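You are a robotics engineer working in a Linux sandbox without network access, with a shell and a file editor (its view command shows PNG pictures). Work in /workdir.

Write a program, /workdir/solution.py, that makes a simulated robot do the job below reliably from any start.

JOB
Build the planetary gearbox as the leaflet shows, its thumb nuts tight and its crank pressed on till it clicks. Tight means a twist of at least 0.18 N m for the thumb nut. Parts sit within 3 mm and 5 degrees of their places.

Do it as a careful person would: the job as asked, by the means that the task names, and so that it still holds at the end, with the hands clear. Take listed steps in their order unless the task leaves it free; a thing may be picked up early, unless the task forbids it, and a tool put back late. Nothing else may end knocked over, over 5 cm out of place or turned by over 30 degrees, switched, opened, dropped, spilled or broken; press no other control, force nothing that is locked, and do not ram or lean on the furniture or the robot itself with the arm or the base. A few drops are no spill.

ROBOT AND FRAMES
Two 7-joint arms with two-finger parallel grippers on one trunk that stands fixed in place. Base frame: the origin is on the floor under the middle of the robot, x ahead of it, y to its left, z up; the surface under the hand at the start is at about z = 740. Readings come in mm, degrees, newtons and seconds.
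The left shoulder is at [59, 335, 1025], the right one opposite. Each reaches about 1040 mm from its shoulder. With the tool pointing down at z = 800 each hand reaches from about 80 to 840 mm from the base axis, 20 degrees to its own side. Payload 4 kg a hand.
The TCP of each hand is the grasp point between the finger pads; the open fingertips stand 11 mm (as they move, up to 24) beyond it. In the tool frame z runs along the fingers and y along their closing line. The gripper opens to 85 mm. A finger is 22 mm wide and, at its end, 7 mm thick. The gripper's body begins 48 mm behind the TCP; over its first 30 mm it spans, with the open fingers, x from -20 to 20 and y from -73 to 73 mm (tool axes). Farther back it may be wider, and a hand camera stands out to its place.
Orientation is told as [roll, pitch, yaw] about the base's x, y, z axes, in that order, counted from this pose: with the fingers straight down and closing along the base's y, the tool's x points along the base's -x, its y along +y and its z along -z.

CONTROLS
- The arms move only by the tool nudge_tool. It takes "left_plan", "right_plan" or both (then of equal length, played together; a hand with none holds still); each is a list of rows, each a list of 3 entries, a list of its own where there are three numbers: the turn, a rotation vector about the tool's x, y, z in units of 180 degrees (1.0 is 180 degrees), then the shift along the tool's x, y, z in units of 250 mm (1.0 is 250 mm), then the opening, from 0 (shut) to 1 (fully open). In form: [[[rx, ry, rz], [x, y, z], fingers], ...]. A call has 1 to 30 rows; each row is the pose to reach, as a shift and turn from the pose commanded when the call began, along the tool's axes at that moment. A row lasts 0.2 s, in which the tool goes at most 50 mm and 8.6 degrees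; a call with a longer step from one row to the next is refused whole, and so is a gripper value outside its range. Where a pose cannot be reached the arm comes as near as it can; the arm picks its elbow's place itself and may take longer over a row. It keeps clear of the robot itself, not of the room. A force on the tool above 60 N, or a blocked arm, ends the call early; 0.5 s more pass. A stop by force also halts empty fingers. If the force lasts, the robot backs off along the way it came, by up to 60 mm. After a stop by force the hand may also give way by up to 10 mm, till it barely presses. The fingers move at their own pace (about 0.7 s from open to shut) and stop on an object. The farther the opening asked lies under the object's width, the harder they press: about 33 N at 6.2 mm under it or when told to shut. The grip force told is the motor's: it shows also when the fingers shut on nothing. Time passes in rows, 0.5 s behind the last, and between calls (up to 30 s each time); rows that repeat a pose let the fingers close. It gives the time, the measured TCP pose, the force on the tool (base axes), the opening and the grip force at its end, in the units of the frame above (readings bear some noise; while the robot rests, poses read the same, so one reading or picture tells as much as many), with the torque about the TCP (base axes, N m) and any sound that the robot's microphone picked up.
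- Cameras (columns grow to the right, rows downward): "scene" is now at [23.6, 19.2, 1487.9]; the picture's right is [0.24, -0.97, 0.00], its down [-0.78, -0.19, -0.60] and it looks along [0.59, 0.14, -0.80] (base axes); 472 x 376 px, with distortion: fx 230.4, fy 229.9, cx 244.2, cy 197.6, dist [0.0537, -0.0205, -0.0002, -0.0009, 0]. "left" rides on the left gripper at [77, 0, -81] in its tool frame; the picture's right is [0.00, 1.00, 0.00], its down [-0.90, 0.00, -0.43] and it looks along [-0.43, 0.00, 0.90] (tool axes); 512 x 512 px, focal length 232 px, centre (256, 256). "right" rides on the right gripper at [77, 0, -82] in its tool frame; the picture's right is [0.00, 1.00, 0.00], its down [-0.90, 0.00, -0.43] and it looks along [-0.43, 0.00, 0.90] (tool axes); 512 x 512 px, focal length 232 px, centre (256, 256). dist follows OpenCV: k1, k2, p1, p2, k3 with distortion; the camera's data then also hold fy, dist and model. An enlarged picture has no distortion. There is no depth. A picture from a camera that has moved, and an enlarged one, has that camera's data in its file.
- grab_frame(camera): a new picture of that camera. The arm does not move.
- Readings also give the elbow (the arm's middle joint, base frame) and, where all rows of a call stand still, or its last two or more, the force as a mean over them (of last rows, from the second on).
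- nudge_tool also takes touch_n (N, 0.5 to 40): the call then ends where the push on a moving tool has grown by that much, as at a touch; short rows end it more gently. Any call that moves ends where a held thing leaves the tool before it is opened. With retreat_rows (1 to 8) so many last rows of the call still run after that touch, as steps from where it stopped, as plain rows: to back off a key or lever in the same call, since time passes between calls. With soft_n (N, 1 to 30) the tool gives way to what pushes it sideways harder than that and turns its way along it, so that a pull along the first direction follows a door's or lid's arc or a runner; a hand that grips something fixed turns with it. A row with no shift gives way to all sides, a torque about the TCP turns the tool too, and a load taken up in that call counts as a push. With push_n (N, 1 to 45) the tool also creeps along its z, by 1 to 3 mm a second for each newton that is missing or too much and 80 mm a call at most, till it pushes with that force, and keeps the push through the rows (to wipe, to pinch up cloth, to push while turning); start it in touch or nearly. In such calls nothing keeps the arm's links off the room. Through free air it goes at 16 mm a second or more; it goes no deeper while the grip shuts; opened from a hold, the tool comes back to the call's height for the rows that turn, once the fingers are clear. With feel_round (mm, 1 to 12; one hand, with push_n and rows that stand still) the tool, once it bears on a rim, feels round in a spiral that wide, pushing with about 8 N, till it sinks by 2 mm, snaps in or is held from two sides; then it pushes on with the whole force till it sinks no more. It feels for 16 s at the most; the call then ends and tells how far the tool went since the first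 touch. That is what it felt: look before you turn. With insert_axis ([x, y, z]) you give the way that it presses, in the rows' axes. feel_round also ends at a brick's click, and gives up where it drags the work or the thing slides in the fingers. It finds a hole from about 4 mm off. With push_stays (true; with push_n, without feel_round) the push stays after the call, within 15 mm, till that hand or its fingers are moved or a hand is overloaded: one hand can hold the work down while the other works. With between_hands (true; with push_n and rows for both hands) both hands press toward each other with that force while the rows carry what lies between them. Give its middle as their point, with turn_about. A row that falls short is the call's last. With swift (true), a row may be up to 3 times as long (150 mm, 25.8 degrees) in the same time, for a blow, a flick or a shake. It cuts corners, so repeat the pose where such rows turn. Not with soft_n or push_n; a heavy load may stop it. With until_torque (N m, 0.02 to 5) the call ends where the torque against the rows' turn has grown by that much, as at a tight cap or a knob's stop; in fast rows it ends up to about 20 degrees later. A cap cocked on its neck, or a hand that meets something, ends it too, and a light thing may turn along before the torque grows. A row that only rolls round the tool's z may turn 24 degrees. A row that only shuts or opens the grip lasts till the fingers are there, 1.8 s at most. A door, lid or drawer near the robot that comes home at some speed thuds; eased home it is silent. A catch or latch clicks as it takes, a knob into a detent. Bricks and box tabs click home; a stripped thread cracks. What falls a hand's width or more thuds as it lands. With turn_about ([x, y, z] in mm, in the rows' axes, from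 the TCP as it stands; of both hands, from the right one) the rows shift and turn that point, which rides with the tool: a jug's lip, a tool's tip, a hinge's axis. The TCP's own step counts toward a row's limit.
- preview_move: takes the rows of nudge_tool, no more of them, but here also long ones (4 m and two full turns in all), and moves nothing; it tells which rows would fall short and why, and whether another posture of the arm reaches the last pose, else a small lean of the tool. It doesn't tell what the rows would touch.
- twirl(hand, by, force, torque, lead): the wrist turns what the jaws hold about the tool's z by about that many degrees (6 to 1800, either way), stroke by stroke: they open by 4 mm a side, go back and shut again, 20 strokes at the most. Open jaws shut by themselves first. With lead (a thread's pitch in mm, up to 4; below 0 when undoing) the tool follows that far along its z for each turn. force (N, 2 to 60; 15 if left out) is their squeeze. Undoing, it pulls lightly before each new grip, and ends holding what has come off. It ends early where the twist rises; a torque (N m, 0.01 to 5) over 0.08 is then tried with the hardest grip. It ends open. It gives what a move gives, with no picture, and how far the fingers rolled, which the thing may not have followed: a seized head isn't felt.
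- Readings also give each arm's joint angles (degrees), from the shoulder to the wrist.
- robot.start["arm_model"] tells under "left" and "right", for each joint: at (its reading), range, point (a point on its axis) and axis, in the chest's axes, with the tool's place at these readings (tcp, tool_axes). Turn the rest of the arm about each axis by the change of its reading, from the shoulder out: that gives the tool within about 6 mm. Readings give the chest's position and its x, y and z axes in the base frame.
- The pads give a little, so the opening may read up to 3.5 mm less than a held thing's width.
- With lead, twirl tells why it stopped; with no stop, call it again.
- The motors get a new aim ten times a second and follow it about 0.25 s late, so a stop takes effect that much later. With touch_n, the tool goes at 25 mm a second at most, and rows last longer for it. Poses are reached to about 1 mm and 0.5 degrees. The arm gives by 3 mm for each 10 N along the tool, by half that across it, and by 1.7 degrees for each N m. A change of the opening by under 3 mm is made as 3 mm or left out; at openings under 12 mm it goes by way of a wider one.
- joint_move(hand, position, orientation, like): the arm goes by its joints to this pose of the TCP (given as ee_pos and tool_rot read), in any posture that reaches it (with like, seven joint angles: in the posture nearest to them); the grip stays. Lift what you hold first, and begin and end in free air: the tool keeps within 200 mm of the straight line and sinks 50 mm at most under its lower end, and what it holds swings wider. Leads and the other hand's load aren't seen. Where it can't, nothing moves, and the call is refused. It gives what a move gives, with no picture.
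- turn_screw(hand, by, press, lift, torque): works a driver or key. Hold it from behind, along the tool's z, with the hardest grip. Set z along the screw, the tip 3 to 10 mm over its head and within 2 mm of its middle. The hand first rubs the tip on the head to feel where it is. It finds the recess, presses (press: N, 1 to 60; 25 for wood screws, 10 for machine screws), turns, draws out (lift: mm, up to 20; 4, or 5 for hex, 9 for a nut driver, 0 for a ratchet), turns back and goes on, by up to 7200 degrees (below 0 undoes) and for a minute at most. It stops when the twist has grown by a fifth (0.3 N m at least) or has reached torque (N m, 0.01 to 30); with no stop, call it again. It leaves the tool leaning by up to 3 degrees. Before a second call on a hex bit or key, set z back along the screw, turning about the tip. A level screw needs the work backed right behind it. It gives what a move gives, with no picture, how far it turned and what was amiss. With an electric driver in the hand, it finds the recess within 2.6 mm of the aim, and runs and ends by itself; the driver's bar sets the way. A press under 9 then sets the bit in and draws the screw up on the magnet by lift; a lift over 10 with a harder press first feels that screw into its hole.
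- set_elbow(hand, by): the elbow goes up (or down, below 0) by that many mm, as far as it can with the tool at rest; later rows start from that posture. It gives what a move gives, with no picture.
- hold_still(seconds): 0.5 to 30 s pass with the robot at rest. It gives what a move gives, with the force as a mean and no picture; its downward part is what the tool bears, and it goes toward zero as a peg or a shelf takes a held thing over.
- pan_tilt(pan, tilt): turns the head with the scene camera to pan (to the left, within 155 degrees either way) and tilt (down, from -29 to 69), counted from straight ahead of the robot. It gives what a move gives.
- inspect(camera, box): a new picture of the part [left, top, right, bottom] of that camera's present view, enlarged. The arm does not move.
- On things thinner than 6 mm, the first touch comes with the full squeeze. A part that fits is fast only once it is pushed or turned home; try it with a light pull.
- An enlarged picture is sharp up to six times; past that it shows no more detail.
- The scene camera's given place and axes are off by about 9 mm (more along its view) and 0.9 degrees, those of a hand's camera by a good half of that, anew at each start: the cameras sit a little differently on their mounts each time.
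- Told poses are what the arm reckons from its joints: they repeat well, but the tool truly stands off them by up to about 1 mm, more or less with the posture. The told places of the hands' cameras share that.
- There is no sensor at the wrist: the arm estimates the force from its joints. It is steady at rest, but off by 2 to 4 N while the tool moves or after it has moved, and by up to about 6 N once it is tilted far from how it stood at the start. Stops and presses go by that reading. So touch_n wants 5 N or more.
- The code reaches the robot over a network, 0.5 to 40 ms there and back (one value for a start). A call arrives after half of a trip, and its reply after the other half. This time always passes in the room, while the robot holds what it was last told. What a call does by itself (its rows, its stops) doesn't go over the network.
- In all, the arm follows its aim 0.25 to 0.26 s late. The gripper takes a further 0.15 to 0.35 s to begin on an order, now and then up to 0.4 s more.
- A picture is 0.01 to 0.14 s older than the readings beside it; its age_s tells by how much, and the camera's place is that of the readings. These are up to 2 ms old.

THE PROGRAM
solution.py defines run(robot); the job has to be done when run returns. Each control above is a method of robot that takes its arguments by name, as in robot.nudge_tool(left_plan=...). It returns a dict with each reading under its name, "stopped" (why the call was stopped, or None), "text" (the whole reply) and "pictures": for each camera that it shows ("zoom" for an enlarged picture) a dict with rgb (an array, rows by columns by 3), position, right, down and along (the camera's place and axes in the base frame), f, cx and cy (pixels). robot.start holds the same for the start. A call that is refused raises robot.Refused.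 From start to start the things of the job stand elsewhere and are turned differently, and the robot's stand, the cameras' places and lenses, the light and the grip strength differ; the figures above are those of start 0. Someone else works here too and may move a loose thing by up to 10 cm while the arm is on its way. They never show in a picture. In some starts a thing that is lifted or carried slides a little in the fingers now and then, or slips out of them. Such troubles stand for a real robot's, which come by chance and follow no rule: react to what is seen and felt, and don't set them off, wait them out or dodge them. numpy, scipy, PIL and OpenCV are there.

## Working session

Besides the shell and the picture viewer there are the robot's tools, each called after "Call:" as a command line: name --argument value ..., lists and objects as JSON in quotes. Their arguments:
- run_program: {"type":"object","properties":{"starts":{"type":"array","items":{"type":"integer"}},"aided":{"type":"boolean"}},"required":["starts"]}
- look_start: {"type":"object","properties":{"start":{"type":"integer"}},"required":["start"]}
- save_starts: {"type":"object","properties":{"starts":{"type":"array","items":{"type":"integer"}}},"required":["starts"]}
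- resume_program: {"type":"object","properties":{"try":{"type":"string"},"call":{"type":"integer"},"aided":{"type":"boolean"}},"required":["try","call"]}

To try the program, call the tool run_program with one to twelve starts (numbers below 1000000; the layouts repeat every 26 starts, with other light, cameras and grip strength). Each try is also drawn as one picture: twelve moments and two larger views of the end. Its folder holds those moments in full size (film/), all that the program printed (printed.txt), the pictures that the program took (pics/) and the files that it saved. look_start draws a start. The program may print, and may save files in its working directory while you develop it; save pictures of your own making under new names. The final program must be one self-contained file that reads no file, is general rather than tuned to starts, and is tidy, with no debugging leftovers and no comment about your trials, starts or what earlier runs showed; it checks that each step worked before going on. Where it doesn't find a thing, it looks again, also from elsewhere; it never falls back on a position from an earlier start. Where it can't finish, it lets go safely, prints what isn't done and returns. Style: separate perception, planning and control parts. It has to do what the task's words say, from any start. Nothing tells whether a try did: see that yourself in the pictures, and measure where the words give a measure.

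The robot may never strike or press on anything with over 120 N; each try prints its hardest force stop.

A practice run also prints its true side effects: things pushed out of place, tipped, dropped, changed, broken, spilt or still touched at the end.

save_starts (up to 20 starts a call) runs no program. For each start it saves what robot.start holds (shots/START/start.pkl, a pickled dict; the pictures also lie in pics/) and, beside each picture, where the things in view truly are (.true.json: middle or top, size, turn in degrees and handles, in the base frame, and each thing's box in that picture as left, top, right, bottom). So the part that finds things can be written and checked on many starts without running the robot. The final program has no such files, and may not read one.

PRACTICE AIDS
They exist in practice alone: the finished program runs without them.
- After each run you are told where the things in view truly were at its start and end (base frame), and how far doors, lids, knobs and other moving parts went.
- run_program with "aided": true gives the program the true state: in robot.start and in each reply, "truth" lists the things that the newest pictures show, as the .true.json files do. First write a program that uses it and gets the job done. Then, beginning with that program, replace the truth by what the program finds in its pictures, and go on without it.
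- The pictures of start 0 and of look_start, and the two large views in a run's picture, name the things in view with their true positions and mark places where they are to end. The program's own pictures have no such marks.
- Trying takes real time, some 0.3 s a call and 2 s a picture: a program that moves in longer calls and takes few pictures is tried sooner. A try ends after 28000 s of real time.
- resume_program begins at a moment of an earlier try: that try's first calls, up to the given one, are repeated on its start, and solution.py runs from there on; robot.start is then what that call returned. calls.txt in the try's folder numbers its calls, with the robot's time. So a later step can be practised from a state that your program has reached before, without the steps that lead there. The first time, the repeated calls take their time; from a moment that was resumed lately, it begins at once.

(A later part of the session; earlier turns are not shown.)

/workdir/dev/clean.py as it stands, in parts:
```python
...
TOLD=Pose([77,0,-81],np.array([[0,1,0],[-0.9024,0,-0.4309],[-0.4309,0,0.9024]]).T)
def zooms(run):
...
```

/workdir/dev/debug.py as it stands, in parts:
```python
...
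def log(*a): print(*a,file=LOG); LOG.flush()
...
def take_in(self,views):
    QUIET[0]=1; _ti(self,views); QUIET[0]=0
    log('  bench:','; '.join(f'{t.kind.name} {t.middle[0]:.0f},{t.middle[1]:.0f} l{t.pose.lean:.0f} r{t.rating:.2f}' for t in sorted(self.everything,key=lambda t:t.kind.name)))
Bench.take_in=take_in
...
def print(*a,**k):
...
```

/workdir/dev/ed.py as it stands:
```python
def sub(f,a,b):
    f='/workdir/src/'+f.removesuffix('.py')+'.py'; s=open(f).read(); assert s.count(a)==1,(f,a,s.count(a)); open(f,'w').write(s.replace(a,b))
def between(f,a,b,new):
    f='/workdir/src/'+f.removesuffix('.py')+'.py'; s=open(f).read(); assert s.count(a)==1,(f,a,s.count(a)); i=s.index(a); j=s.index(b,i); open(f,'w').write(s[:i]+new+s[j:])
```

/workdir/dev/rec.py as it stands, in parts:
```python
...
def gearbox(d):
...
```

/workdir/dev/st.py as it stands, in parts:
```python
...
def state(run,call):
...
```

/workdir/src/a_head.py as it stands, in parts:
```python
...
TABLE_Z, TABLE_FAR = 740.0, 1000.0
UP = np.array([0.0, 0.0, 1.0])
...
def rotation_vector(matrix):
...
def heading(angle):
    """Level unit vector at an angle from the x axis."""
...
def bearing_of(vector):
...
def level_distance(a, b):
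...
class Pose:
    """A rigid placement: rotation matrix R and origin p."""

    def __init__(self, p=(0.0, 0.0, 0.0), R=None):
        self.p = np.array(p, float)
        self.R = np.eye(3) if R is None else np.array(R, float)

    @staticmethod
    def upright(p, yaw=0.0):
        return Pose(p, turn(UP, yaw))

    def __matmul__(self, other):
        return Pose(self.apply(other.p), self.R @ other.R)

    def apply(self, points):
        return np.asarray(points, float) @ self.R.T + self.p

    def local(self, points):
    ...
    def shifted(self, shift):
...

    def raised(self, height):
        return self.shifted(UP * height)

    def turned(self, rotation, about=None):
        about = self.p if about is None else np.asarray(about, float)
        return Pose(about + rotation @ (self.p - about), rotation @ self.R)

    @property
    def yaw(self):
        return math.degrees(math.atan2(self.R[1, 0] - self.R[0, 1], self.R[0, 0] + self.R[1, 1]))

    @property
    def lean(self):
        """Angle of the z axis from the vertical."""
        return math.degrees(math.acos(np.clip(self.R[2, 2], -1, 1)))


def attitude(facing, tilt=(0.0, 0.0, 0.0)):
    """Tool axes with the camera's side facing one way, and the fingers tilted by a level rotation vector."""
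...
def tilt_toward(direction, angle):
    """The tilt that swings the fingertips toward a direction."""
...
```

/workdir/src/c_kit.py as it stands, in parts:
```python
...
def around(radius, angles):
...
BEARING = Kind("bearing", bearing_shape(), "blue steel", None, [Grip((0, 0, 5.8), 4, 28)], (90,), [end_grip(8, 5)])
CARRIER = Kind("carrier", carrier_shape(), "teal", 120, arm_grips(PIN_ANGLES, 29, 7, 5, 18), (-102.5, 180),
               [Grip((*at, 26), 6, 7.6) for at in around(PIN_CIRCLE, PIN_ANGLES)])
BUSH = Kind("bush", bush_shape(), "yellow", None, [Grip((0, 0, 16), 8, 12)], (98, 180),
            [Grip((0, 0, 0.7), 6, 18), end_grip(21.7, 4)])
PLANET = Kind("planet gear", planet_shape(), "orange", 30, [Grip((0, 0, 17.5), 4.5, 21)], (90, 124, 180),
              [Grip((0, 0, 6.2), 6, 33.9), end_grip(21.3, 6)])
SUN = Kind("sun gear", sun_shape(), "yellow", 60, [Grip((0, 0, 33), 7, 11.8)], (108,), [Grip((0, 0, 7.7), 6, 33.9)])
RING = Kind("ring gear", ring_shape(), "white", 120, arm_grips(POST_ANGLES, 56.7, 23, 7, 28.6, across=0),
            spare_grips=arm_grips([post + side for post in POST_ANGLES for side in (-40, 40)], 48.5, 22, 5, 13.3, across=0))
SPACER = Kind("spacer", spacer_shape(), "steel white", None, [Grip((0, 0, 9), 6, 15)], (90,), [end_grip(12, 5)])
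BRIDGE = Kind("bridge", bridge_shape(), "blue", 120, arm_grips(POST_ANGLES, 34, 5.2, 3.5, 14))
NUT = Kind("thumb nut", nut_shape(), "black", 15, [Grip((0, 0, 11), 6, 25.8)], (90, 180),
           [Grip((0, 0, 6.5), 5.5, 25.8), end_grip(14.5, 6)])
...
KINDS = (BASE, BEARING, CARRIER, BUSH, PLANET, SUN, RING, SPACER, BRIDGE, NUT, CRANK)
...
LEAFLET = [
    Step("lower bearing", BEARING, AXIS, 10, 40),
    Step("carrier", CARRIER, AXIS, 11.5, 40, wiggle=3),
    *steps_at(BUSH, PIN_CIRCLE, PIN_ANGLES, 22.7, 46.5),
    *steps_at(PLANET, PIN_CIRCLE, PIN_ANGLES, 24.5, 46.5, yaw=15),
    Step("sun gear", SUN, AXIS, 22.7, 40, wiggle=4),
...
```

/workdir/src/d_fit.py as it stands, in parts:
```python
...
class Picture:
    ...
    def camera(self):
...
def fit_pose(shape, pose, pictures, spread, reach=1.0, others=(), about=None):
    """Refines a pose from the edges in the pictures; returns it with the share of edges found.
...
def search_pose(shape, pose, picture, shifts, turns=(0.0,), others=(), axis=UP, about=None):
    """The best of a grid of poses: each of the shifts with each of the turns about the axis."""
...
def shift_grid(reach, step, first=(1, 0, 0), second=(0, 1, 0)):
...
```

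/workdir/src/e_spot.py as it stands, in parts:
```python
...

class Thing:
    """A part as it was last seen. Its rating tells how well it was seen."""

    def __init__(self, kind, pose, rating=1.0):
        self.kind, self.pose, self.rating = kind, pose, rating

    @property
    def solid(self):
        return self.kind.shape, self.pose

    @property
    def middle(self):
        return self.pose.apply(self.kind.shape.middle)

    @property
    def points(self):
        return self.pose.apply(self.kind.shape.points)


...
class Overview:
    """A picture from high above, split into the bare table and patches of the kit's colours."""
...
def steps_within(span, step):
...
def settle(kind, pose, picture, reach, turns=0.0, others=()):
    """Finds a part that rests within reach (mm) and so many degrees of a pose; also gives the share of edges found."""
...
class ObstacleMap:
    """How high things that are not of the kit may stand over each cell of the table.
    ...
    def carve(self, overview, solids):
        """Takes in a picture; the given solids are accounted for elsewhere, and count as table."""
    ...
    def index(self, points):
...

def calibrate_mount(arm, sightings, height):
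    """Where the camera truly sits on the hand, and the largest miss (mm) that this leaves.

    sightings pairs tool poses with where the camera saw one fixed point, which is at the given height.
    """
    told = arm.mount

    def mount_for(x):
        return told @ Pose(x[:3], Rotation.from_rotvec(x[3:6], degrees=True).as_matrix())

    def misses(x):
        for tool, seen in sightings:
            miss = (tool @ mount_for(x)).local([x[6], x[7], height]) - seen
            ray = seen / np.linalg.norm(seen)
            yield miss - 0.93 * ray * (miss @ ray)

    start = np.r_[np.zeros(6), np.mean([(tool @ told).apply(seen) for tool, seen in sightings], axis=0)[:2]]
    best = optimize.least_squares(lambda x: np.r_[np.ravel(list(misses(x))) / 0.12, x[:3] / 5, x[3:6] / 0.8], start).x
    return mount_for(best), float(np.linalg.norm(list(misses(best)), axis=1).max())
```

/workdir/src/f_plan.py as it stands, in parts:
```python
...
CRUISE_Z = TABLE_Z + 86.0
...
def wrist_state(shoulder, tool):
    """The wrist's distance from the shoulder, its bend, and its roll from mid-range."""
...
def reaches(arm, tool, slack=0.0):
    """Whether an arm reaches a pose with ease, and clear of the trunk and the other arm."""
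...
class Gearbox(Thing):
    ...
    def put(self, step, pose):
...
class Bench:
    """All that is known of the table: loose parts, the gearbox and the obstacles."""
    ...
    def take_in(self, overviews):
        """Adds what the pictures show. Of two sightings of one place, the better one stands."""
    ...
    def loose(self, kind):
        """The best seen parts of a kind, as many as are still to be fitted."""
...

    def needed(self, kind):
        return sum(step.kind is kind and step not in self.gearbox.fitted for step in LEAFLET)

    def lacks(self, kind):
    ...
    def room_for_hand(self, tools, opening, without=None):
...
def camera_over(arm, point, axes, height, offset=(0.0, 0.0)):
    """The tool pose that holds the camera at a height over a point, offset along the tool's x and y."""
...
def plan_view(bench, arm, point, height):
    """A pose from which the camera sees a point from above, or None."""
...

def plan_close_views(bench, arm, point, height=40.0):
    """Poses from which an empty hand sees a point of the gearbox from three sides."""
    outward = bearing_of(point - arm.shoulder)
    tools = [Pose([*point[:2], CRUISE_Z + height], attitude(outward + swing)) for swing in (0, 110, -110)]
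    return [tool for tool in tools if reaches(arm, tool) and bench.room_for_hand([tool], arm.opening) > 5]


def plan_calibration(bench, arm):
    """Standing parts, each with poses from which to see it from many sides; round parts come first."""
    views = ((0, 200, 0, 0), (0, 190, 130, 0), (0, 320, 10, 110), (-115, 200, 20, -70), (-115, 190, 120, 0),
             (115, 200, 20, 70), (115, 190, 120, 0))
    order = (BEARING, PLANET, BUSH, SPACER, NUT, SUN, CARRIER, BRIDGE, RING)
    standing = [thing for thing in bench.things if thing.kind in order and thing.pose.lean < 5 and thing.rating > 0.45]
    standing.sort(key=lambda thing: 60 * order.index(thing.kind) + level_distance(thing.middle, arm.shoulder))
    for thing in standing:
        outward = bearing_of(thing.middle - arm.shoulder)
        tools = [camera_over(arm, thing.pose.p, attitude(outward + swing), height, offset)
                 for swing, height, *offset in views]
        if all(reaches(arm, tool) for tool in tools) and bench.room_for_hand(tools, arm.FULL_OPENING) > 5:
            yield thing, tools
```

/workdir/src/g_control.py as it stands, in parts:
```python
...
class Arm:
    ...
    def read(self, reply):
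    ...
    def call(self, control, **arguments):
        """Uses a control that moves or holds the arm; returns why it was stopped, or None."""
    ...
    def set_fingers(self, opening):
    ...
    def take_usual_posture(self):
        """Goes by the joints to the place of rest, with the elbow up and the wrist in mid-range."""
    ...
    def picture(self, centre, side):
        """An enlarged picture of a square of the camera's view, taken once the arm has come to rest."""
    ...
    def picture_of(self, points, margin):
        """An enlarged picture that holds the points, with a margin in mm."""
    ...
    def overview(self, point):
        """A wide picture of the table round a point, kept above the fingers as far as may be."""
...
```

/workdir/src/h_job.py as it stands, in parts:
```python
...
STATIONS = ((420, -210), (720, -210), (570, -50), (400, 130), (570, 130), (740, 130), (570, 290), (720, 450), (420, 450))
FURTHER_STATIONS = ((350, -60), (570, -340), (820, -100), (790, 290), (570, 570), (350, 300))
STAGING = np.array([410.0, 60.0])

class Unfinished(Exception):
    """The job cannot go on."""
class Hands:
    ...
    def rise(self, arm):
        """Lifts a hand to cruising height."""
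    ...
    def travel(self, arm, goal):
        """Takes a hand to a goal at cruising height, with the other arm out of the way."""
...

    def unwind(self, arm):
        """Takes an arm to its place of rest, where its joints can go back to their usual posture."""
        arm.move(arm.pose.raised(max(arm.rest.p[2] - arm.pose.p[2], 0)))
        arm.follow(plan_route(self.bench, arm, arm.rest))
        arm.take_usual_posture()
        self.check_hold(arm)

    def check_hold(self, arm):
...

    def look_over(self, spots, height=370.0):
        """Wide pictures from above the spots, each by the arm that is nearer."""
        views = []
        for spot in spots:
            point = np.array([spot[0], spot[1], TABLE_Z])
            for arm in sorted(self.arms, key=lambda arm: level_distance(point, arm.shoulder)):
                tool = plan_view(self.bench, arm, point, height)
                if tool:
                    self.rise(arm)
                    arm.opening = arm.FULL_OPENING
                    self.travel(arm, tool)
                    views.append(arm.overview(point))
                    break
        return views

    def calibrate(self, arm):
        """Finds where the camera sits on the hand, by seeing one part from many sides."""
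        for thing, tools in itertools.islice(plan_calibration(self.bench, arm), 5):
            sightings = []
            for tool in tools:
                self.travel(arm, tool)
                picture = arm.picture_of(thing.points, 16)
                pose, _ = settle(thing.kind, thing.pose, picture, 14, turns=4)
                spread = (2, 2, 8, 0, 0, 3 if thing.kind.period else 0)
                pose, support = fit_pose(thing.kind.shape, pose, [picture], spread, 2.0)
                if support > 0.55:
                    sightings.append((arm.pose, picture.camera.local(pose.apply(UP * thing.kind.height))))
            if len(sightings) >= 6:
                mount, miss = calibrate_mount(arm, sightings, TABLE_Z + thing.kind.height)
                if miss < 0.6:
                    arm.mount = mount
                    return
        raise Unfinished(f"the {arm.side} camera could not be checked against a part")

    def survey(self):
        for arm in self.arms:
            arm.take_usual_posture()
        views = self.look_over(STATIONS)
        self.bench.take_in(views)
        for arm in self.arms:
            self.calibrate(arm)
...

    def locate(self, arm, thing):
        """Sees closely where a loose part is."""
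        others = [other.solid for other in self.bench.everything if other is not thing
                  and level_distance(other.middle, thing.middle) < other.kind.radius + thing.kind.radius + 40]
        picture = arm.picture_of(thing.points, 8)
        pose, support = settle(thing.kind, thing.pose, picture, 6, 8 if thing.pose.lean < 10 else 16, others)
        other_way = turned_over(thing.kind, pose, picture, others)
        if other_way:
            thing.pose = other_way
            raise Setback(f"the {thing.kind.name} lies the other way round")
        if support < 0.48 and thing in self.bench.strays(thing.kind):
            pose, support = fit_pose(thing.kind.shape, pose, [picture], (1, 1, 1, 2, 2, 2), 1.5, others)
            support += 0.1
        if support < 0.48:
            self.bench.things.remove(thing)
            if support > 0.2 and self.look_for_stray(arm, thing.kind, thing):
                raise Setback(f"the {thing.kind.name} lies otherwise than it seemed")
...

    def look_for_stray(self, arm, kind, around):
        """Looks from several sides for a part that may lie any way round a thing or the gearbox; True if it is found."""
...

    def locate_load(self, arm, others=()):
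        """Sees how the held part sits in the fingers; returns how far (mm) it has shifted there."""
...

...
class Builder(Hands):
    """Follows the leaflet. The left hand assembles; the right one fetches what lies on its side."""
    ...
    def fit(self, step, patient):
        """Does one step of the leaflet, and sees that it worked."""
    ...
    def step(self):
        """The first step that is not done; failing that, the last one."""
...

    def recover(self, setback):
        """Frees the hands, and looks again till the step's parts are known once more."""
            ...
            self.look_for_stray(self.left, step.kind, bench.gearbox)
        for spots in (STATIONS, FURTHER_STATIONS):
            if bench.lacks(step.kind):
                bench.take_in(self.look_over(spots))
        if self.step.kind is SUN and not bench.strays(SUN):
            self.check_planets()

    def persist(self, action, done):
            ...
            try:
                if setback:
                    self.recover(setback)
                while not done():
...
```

View /workdir/pics/sheet.png

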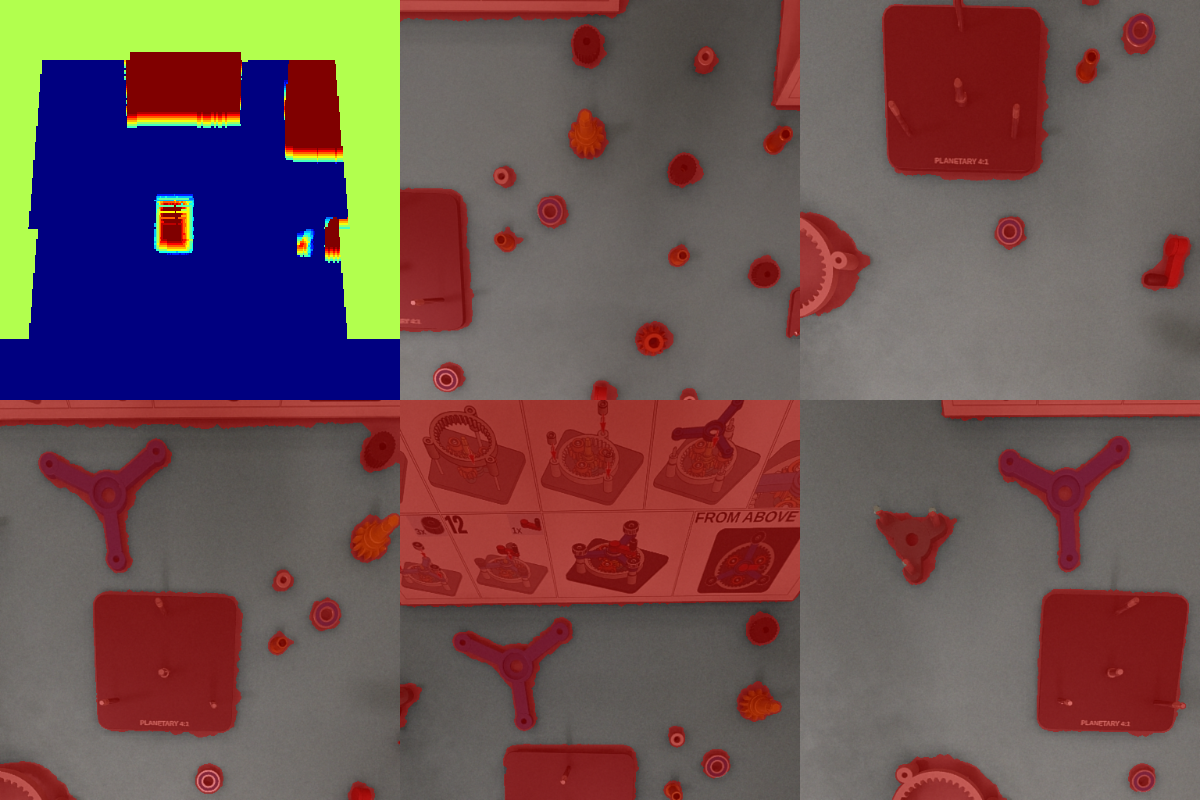

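```bash
cd /workdir && grep -h "  cal " runs/0{19,20,24,34,35,37}_*/log.txt | python3 -c "
import sys,re,numpy as np
A=np.array([[float(x) for x in re.findall(r'-?\d+\.\d*',l)] for l in sys.stdin]); print(A.shape); print(A.std(0).round(2), abs(A).max(0).round(2), A[:,6].mean())"
cat > /tmp/e3.py <<'E'
exec(open('/workdir/dev/ed.py').read())
sub('e_spot','''def calibrate_mount(arm, sightings, height):''','''def sight_top(thing, picture):
    """Where, in its own frame, a camera of doubtful place sees the top of a standing part; or None."""
    kind, fits = thing.kind, []
    ray = (thing.middle - picture.camera.p) / math.dist(thing.middle, picture.camera.p)
    for farther in (0, -9, 9, -18, 18):
        pose = thing.pose.shifted(ray * farther)
        pose, _ = search_pose(kind.shape, pose, picture, shift_grid(CAMERA_DOUBT, 2), steps_within(6 * kind.outline_turns, 3))
        pose, _ = settle(kind, pose, picture, 4, turns=4 if kind.outline_turns else 30)
        fits.append(fit_pose(kind.shape, pose, [picture], (2, 2, 8, 0, 0, 3 if kind.period else 0), 2.0))
        if fits[-1][1] > 0.7:
            break
    pose, support = max(fits, key=lambda fit: fit[1])
    return picture.camera.local(pose.apply(UP * kind.height)) if support > 0.55 else None


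def calibrate_mount(arm, sightings, height):''')
sub('e_spot','''class Thing:
''','''CAMERA_DOUBT = 28.0


class Thing:
''')
between('f_plan','def plan_calibration(bench, arm):','\0' if 0 else '            yield thing, tools','''def plan_calibration(bench, arm):
    """Standing parts, each with poses from which to see it from many sides; round parts and wide swings come first."""
    views = ((0, 200, 0, 0), (0, 190, 130, 0), (0, 320, 10, 110), (-115, 200, 20, -70), (-115, 190, 120, 0),
             (115, 200, 20, 70), (115, 190, 120, 0))
    order = (BEARING, PLANET, BUSH, SPACER, NUT, SUN, CARRIER, BRIDGE, RING)
    standing = [thing for thing in bench.things if thing.kind in order and thing.pose.lean < 5 and thing.rating > 0.45]

    def cost(option):
        thing, share = option
        return 60 * order.index(thing.kind) + level_distance(thing.middle, arm.shoulder) - 700 * share

    for thing, share in sorted(itertools.product(standing, (1.0, 0.7)), key=cost):
        outward = bearing_of(thing.middle - arm.shoulder)
        tools = [camera_over(arm, thing.pose.p, attitude(outward + share * swing), height, np.multiply(offset, share))
                 for swing, height, *offset in views]
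        if all(reaches(arm, tool) for tool in tools) and bench.room_for_hand(tools, arm.FULL_OPENING) > 5:
''')
between('f_plan','def plan_close_views(','def plan_calibration','''def plan_close_views(bench, arm, point, height=40.0):
    """Poses from which an empty hand sees a point from three sides; it is tilted only where it has to reach far."""
    outward, views = bearing_of(point - arm.shoulder), []
    for tilt in (0, 20, 35):
        back = heading(outward) * math.tan(math.radians(tilt)) * (CRUISE_Z + height - TABLE_Z)
        tools = [Pose([*point[:2], CRUISE_Z + height] - back, attitude(outward + swing, tilt_toward(outward, tilt)))
                 for swing in (0, 110, -110)]
        views = [tool for tool in tools if reaches(arm, tool) and bench.room_for_hand([tool], arm.opening) > 5]
        if len(views) > 1:
            break
    return views


''')
sub('f_plan','''    @staticmethod
    def same_place(first, second):''','''    def odd_spots(self, overviews):
        """Where the pictures show something small that is not known; places that were bare before come first."""
        now = ObstacleMap()
        for view in overviews:
            now.carve(view, [thing.solid for thing in self.everything if thing.rating > 0.5])
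        covered, spots = now.seen & (now.free_from > 0), []
        for mask in (covered & (self.obstacles.free_from == 0), covered):
            labels, count = ndimage.label(opened_cells(mask))
            pieces = [now.cells[labels == label] for label in range(1, count + 1)]
            spots += sorted((np.r_[cells.mean(0), TABLE_Z] for cells in pieces if np.ptp(cells, axis=0).max() < 90),
                            key=lambda spot: level_distance(spot, self.gearbox.middle))
        return spots

    @staticmethod
    def same_place(first, second):'''.replace('opened_cells(mask)','ndimage.binary_opening(mask, np.ones((2, 2)))'))
between('h_job','    def look_over(','    def locate(self','''    def look_over(self, spots, height=370.0):
        """Wide pictures from above the spots, each by the arm that is nearer."""
        views = []
        for spot in spots:
            point = np.array([spot[0], spot[1], TABLE_Z])
            for arm in self.nearer_first(point):
                tool = plan_view(self.bench, arm, point, height)
                if tool and self.gets_to(arm, tool):
                    views.append(arm.overview(point))
                    break
        return views

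    def calibrate(self, arm):
        """Finds where the camera sits on the hand, by seeing one part from many sides; True if that worked."""
        for thing, tools in itertools.islice(plan_calibration(self.bench, arm), 6):
            sightings = []
            for tool in tools:
                if self.gets_to(arm, tool):
                    sightings.append((arm.pose, sight_top(thing, arm.picture_of(thing.points, CAMERA_DOUBT))))
            sightings = [(tool, seen) for tool, seen in sightings if seen is not None]
            if len(sightings) >= 6:
                mount, miss = calibrate_mount(arm, sightings, TABLE_Z + thing.kind.height)
                if miss < 0.6:
                    arm.mount = mount
                    return True
        return False

    def survey(self):
        for arm in self.arms:
            arm.take_usual_posture()
        views = self.look_over(STATIONS)
        self.bench.take_in(views)
        for arm in self.arms:
            if not self.calibrate(arm):
                self.bench.take_in(self.look_over(STATIONS + FURTHER_STATIONS, 330))
                if not self.calibrate(arm):
                    raise Unfinished(f"the {arm.side} camera could not be checked against a part")
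        self.bench = Bench()
        self.bench.take_in(views)
        for spots, height in ((FURTHER_STATIONS, 370), (STATIONS, 430)):
            if self.bench.gearbox is None:
                self.bench.take_in(self.look_over(spots, height))
        if self.bench.gearbox is None:
            raise Unfinished("the base was not found")

''')
sub('h_job','''    def unwind(self, arm):''','''    def gets_to(self, arm, view):
        """Takes an empty hand, wide open, to a place from which to look; False if it doesn't get there."""
        try:
            self.rise(arm)
            arm.opening = arm.FULL_OPENING
            self.travel(arm, view)
        except Setback as setback:
            print(setback)
            return False
        return True

    def nearer_first(self, point):
        return sorted(self.arms, key=lambda arm: level_distance(point, arm.shoulder))

    def unwind(self, arm):''')
sub('h_job','''        for spots in (STATIONS, FURTHER_STATIONS):
            if bench.lacks(step.kind):
                bench.take_in(self.look_over(spots))
''','''        self.search_table(step.kind)
''')
sub('h_job','''    def locate_load(self''','''    def search_table(self, kind):
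        """Looks the table over for missing parts of a kind, and then closely at whatever else is seen there."""
        bench, views = self.bench, []
        for spots in (STATIONS, FURTHER_STATIONS):
            if bench.lacks(kind):
                further = self.look_over(spots)
                bench.take_in(further)
                views += further
        tried = []
        for spot in bench.odd_spots(views):
            if bench.lacks(kind) and len(tried) < 5 and all(math.dist(spot, other) > 25 for other in tried):
                tried.append(spot)
                self.look_for_stray(self.nearer_first(spot)[0], kind, Thing(kind, Pose(spot)))

    def locate_load(self''')
E
python3 /tmp/e3.py && python3 dev/build.py && python3 -c "import solution" && sed -n '/def look_for_stray/,/def search_table/p' src/h_job.py
```

```text
(62, 7)
[4.11 3.27 6.14 0.33 0.32 0.33 0.09] [ 9.67  8.57 18.34  0.75  0.82  0.65  0.52] 0.23741935483870963
    def look_for_stray(self, arm, kind, around):
        """Looks from several sides for a part that may lie any way round a thing or the gearbox; True if it is found."""
        bench, gearbox, seen = self.bench, self.bench.gearbox, []
        arm.opening = arm.FULL_OPENING
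        for view in plan_close_views(bench, arm, around.middle, 45 + kind.radius):
            self.travel(arm, view)
            picture = arm.picture_of(around.points, 15 + 1.3 * kind.radius)
            if around is gearbox:
                gearbox.refit(picture, [])
            seen.append((picture, gearbox.pose))
        for picture, pose in seen:
            picture.tool = gearbox.pose @ pose.inverse() @ picture.tool
        known = [gearbox.solid] + [thing.solid for thing in bench.things
                                   if level_distance(thing.middle, around.middle) < 220 and thing.rating > 0.5]
        search = seen and StraySearch(kind, [picture for picture, _ in seen], known)
        stray = search and search.find(around.middle, 0.85 * around.kind.radius + kind.radius)
        if stray:
            bench.things = [thing for thing in bench.things if not bench.same_place(thing, stray)] + [stray]
        return bool(stray)

    def search_table(self, kind):
```

```bash
cd /workdir && cat > /tmp/e4.py <<'E'
exec(open('/workdir/dev/ed.py').read())
sub('f_plan','''            now.carve(view, [thing.solid for thing in self.everything if thing.rating > 0.5])
        covered''','''            now.carve(view, [thing.solid for thing in self.trusted])
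        covered''')
sub('f_plan','''    def needed(self, kind):''','''    @property
    def trusted(self):
        """The gearbox, and the loose parts that were seen well."""
        return [self.gearbox] + [thing for kind in KINDS for thing in self.loose(kind) if thing.rating > 0.5]

    def needed(self, kind):''')
sub('h_job','''        known = [gearbox.solid] + [thing.solid for thing in bench.things
                                   if level_distance(thing.middle, around.middle) < 220 and thing.rating > 0.5]
''','''        known = [thing.solid for thing in bench.trusted
                 if thing is gearbox or level_distance(thing.middle, around.middle) < 220]
''')
sub('h_job','def search_table(self, kind):','def search_table(self, kind, height):')
sub('h_job','further = self.look_over(spots)','further = self.look_over(spots, height)')
sub('h_job','self.search_table(step.kind)','self.search_table(step.kind, LOOK_HEIGHTS[attempt // 2 % 3])')
sub('h_job','def recover(self, setback):','def recover(self, setback, attempt):')
sub('h_job','self.recover(setback)','self.recover(setback, attempt)')
sub('h_job','def look_over(self, spots, height=370.0):','def look_over(self, spots, height=LOOK_HEIGHTS[0]):')
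sub('h_job','STAGING = np','LOOK_HEIGHTS = (370.0, 330.0, 430.0)\nSTAGING = np')
sub('h_job','STATIONS + FURTHER_STATIONS, 330))','STATIONS + FURTHER_STATIONS, LOOK_HEIGHTS[1]))')
sub('h_job','((FURTHER_STATIONS, 370), (STATIONS, 430))','((FURTHER_STATIONS, LOOK_HEIGHTS[0]), (STATIONS, LOOK_HEIGHTS[2]))')
E
python3 /tmp/e4.py; cat > /tmp/c3.py <<'E'
exec(open('/workdir/dev/clean.py').read())
P=zooms('038_start18')
b=state('037_start53',87); arm=b.left; arm.mount=TOLD
ring=Thing(RING,Pose.upright([420,365,740],65))
S=[]
for p in P[9:]:
    t=time.time(); s=sight_top(ring,p); print(s,round(time.time()-t,1))
    if s is not None: S.append((p.tool,s))
m,miss=calibrate_mount(arm,S,TABLE_Z+RING.height); print(m.p-TOLD.p,rotation_vector(TOLD.R.T@m.R),miss)
Q=zooms('038_start13')
bench=Bench(); bench.take_in([Overview(p) for p in Q[:9]])
wide=[p for p in Q if int(p.name)>600 and p.f<450]; print([p.name for p in wide[:17]])
for s in LEAFLET[:14]: bench.gearbox.put(s,s.seat)
V=[Overview(p) for p in wide[1:16]]; bench.take_in(V)
print('; '.join(f'{t.kind.name} {t.middle[0]:.0f},{t.middle[1]:.0f} l{t.pose.lean:.0f} r{t.rating:.2f}' for t in sorted(bench.everything,key=lambda t:t.kind.name)))
t=time.time(); sp=bench.odd_spots(V); print(np.round(sp),time.time()-t)
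arm.opening=85
for v in plan_close_views(bench,arm,sp[0],59): print(v.p,180-v.lean,wrist_state(arm.shoulder,v))
E
OMP_NUM_THREADS=1 timeout 500 python3 -u /tmp/c3.py
```

```text
[ -0.46 -72.6  145.1 ] 1.6
[ -0.84  47.67 192.19] 4.2
[-110.5  -115.31  259.7 ] 1.5
[ 75.17 -46.37 157.16] 1.4
[  6.48  46.72 191.62] 1.6
[-60.11 -55.98 154.38] 1.6
[  9.78  38.38 187.59] 1.7
[ 0.38 -2.87 10.54] [-0.13 -0.64  0.02] 0.13145982218164765
['601', '607', '610', '613', '618', '622', '625', '628', '632', '635', '641', '646', '649', '655', '659', '663', '693']
crank 760,-40 l90 r0.95; gearbox 636,157 l0 r1.00; thumb nut 618,22 l0 r0.74; thumb nut 681,-204 l0 r0.73; thumb nut 509,-92 l0 r0.68; thumb nut 800,373 l0 r0.32
[[610.  62. 740.]
 [798. 374. 740.]
 [610.  62. 740.]
 [798. 374. 740.]
 [301. 621. 740.]
 [288. 648. 740.]] 3.6943905353546143
[610.   62.5 885. ] 1.2074182791366184e-06 (634.9079533286695, 69.9709521469595, 2.7564789469870838e-15)
[610.   62.5 885. ] 8.537736562175269e-07 (634.9079533286695, 69.9709521469595, 109.99999999999997)
[610.   62.5 885. ] 0.0 (634.9079533286695, 69.9709521469595, -109.99999999999999)
```

```bash
cd /workdir && cat dev/x_drop.py; echo ------; cat dev/x_slip.py; grep -c . runs/038_start13/calls.txt; grep -n "left the tool\|stop" runs/038_start13/calls.txt | head -3
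```

```text
def _truth(b,near):
    t=b.robot.last.get('truth') or []
    t=t['things'] if isinstance(t,dict) else t
    return [(x['name'],x['centre'],x.get('tilt')) for x in t if level_distance(x['centre'],near)<120]
def drop(b,thing,speed,rng,tilt=0):
    B=b.bench
    arm,grasp=fetching_grasps(B,b.arms,thing)[0]
    b.take(arm,thing,grasp)
    spots=[np.array([x,y,740.]) for x in range(420,640,20) for y in range(-140,560,20) if level_distance((x,y),arm.shoulder)<640 and y*np.sign(arm.shoulder[1])>-60]
    def free(s): return min([level_distance(s,t.middle)-t.kind.radius for t in B.everything]+[B.obstacles.room(s[None]+[0,0,5])])
    s=max(spots,key=free); d=heading(rng.uniform(0,360))
    R=attitude(bearing_of(s-arm.shoulder),tilt_toward(bearing_of(s-arm.shoulder)+rng.choice([0,90,-90]),tilt))
    mid=Pose(s+[0,0,arm.pose.p[2]-740],R); a=mid.shifted(-d*speed*4.5)
    b.travel(arm,a)
    rows=[[[0,0,0],((a.R.T@(d*speed*(i+1)))/250).tolist(),0.0 if i<3 else (grasp.width+14)/85] for i in range(8)]
    arm.call('nudge_tool',**{arm.side+'_plan':rows}); arm.load=None; arm.opening=arm.width
    B.take_in(b.look_over([s]))
    found=[t for t in B.things if t.kind is thing.kind and level_distance(t.middle,s)<200]
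    found=min(found,key=lambda t:level_distance(t.middle,s),default=None)
    print('DROP',thing.kind.name,'v',speed*5,'tilt',tilt,'at',s[:2],'found',found and (found.middle.round(),round(found.pose.lean),round(found.rating,2)),'truth',_truth(b,s))
    return found,s
def right(b,found,s):
    for k in range(5):
        if not found or found.pose.lean<10: break
        kind=found.kind
        try:
            if not b.fetch(found): print('  no way'); return
            s=b.bench.things[-1].middle
        except Setback as e:
            print('  setback',e)
            for arm in b.arms: b.free_hand(arm)
        b.bench.take_in(b.look_over([s]))
        found=min([t for t in b.bench.things if t.kind is kind],key=lambda t:level_distance(t.middle,s),default=None)
        print('  now',found and (found.middle.round(),round(found.pose.lean),round(found.rating,2)),_truth(b,s))
def build(b):
    b.survey(); rng=np.random.default_rng(1)
    for speed,tilt in PLAN:
      for kind in KINDS_X:
        try:
            things=[t for t in b.bench.loose(kind) if t.rating>.45 and t.pose.lean<10]
            if not things: continue
            thing=min(things,key=lambda t:t.middle[0])
            right(b,*drop(b,thing,speed,rng,tilt))
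        except Setback as e:
            print('SETBACK',e)
            for arm in b.arms: b.free_hand(arm)
            if e.places: b.bench.take_in(b.look_over(e.places))
Builder.build=build
PLAN=[(18,0),(45,0),(18,40)]; KINDS_X=(BEARING,PLANET,SUN,NUT,SPACER,BUSH)
------
# drops parts on purpose near their seats, once a step
_aim=Builder.aim; DROPPED=set(); RNG=[None]; P_DROP=0.3
def aim(b,step,patient):
    if RNG[0] is None: RNG[0]=np.random.default_rng(int(abs(b.robot.start['left_ee_pos'][0])*10)+SEED)
    rng=RNG[0]; arm=b.left; g=b.bench.gearbox
    if step not in DROPPED:
        DROPPED.add(step)
        if rng.random()<P_DROP:
            grasp=Grasp(arm.load.pose.inverse(),arm.held_width)
            pose,_=best_seating(b.bench,arm,grasp,step,g.seat_for(step))
            tool=hover_for(pose@grasp.tool,pose.p[2]); speed=rng.choice([0,18])
            d=heading(rng.uniform(0,360)); at=tool.shifted(-d*(rng.uniform(0,70) if speed else rng.uniform(0,3)))
            a=at.shifted(-d*speed*4.5); b.travel(arm,a)
            rows=[[[0,0,0],((a.R.T@(d*speed*(i+1)))/250).tolist(),0.0 if i<3 else (grasp.width+14)/85] for i in range(7)]
            arm.call('nudge_tool',left_plan=rows); arm.set_fingers(0.0)
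            log('!! DROP',step.label,speed); b.check_hold(arm)
    return _aim(b,step,patient)
Builder.aim=aim
SEED=0
1234
```

```bash
cd /workdir && cat > dev/x_roll.py <<'E'
# drops parts tilted and moving somewhere on the way to the gearbox; also adds a camera error
_aim=Builder.aim; DROPPED=set(); RNG=[None]; P_DROP={'bearing':1.0}; SEED=0
def aim(b,step,patient):
    rng=RNG[0]; arm=b.left; g=b.bench.gearbox
    if step not in DROPPED:
        DROPPED.add(step)
        if rng.random()<P_DROP.get(step.kind.name,0.25):
            for _ in range(200):
                s=arm.pose.p+(g.middle-arm.pose.p)*rng.uniform(0,0.8)+rng.normal(0,30,3); s[2]=arm.pose.p[2]+12
                out=bearing_of(s-arm.shoulder); tilt=rng.uniform(30,62)
                R=attitude(out+rng.uniform(-40,40),tilt_toward(out+rng.uniform(-80,80),tilt)); d=heading(rng.uniform(0,360)); speed=18
                a=Pose(s-d*speed*4.5,R); e=a.shifted(d*speed*7)
                if reaches(arm,a) and reaches(arm,e) and b.bench.room_for_hand([a,e],40)>6 and s[0]>420: break
            else: return _aim(b,step,patient)
            b.travel(arm,a)
            rows=[[[0,0,0],((a.R.T@(d*speed*(i+1)))/250).tolist(),0.0 if i<3 else (arm.held_width+14)/85] for i in range(7)]
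            arm.call('nudge_tool',left_plan=rows); arm.set_fingers(0.0)
            log('!! DROP',step.label,s.round(),round(tilt)); b.check_hold(arm)
    return _aim(b,step,patient)
Builder.aim=aim
_sv=Builder.survey
def survey(b):
    rng=RNG[0]=np.random.default_rng(int(abs(b.robot.start['left_ee_pos'][0])*10)+SEED)
    for arm in b.arms:
        arm.mount=arm.mount@Pose(rng.normal(0,1,3)*[5,5,7],Rotation.from_rotvec(rng.normal(0,0.4,3),degrees=True).as_matrix())
    _sv(b)
Builder.survey=survey
E
python3 dev/build.py debug
```

```text
(no output)
```

Call:
run_program --starts '[13,18]'

```text
start 13: the program ran to its end; ended at 1944 s after 702 calls; force stops 0; side effects: none; picture: runs/039_start13/film.png
truly, at the start (base frame, mm): gearbox base middle [631.0, 155.0, 772.0], turned -89.0 degrees; large bearing middle [754.0, 218.0, 744.0], turned -103.0 degrees; large bearing middle [752.0, 100.0, 744.0], turned -140.0 degrees; planet carrier middle [579.0, 520.0, 758.0], turned 112.0 degrees; brass bush middle [472.0, 112.0, 751.0], turned -59.0 degrees; planet gear middle [496.0, -162.0, 750.0], turned 111.0 degrees; brass bush middle [593.0, -117.0, 751.0], turned -43.0 degrees; planet gear middle [624.0, -187.0, 750.0], turned -128.0 degrees; brass bush middle [418.0, 163.0, 751.0], turned 104.0 degrees; planet gear middle [640.0, -302.0, 750.0], turned 38.0 degrees; sun gear middle [392.0, -14.0, 764.0], turned -119.0 degrees; ring gear middle [556.0, 325.0, 754.0], turned 77.0 degrees; spacer middle [609.0, -44.0, 746.0], turned -3.0 degrees; spacer middle [524.0, 14.0, 746.0], turned 6.0 degrees; spacer middle [552.0, -79.0, 746.0], turned -6.0 degrees; top bridge middle [738.0, 330.0, 744.0], turned -73.0 degrees
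truly, at the end (base frame, mm): gearbox base middle [631.0, 154.0, 772.0], turned -90.0 degrees; large bearing middle [623.0, 155.0, 754.0], turned -87.0 degrees; large bearing middle [623.0, 154.0, 797.0], turned 174.0 degrees; planet carrier middle [627.0, 148.0, 769.0], turned 30.0 degrees; brass bush middle [637.0, 180.0, 774.0], turned -28.0 degrees; planet gear middle [638.0, 129.0, 775.0], turned 135.0 degrees; brass bush middle [593.0, 154.0, 774.0], turned -25.0 degrees; planet gear middle [638.0, 180.0, 775.0], turned -44.0 degrees; brass bush middle [638.0, 129.0, 774.0], turned 102.0 degrees; planet gear middle [593.0, 154.0, 775.0], turned -75.0 degrees; sun gear middle [623.0, 155.0, 787.0], turned -30.0 degrees; ring gear middle [619.0, 148.0, 763.0], turned 151.0 degrees; spacer middle [592.0, 100.0, 783.0], turned 12.0 degrees; spacer middle [685.0, 155.0, 783.0], turned 20.0 degrees; spacer middle [592.0, 208.0, 783.0], turned 9.0 degrees; top bridge middle [638.0, 154.0, 793.0], turned -90.0 degrees
planet gear 1: the planet gear slipped out of the fingers
planet gear 3: the planet gear slipped out of the fingers
planet gear 3: the planet gear lies the other way round
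bridge: the bridge has slid in the fingers
The gearbox is built.

start 18: the program ran to its end; ended at 1945 s after 712 calls; force stops 0; side effects: none; picture: runs/039_start18/film.png
truly, at the start (base frame, mm): gearbox base middle [592.0, 175.0, 772.0], turned -91.0 degrees; large bearing middle [458.0, 127.0, 744.0], turned 167.0 degrees; large bearing middle [645.0, 0.0, 744.0], turned 21.0 degrees; planet carrier middle [710.0, 387.0, 758.0], turned -92.0 degrees; brass bush middle [715.0, -234.0, 751.0], turned 108.0 degrees; planet gear middle [871.0, -148.0, 750.0], turned -146.0 degrees; brass bush middle [599.0, -140.0, 751.0], turned -81.0 degrees; planet gear middle [506.0, -113.0, 750.0], turned 96.0 degrees; brass bush middle [614.0, 50.0, 751.0], turned 125.0 degrees; planet gear middle [345.0, -122.0, 750.0], turned 26.0 degrees; sun gear middle [717.0, -39.0, 764.0], turned 115.0 degrees; ring gear middle [427.0, 373.0, 754.0], turned -55.0 degrees; spacer middle [787.0, -155.0, 746.0], turned 135.0 degrees; spacer middle [434.0, -159.0, 746.0], turned -59.0 degrees; spacer middle [679.0, 49.0, 746.0], turned -3.0 degrees; top bridge middle [747.0, 229.0, 744.0], turned 96.0 degrees
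truly, at the end (base frame, mm): gearbox base middle [594.0, 175.0, 772.0], turned -91.0 degrees; large bearing middle [586.0, 176.0, 754.0], turned 166.0 degrees; large bearing middle [586.0, 176.0, 797.0], turned 18.0 degrees; planet carrier middle [579.0, 176.0, 769.0], turned -91.0 degrees; brass bush middle [557.0, 176.0, 774.0], turned -149.0 degrees; planet gear middle [557.0, 176.0, 775.0], turned -48.0 degrees; brass bush middle [602.0, 202.0, 774.0], turned -8.0 degrees; planet gear middle [602.0, 201.0, 775.0], turned -167.0 degrees; brass bush middle [601.0, 150.0, 774.0], turned 122.0 degrees; planet gear middle [601.0, 150.0, 775.0], turned 43.0 degrees; sun gear middle [586.0, 176.0, 787.0], turned 149.0 degrees; ring gear middle [594.0, 176.0, 763.0], turned -91.0 degrees; spacer middle [648.0, 174.0, 783.0], turned -15.0 degrees; spacer middle [557.0, 230.0, 783.0], turned 10.0 degrees; top bridge middle [579.0, 189.0, 793.0], turned 29.0 degrees; thumb nut middle [648.0, 174.0, 804.0], turned -55.0 degrees
The gearbox is built.
```

```bash
cd /workdir && grep "  cal" runs/039_*/log.txt; python3 dev/build.py debug x=x_roll.py
```

```text
runs/039_start13/log.txt:  cal left 7 [-3.48  3.18 -4.99] [-0.24  0.38 -0.58] miss 0.3
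runs/039_start13/log.txt:  cal right 7 [1.54 0.53 8.37] [-0.52 -0.82  0.22] miss 0.48
runs/039_start18/log.txt:  cal left 7 [ 1.44 -3.11 10.14] [-0.53 -0.57  0.32] miss 0.43
runs/039_start18/log.txt:  cal right 7 [-3.06  3.33 11.96] [ 0.02  0.14 -0.05] miss 0.37
```

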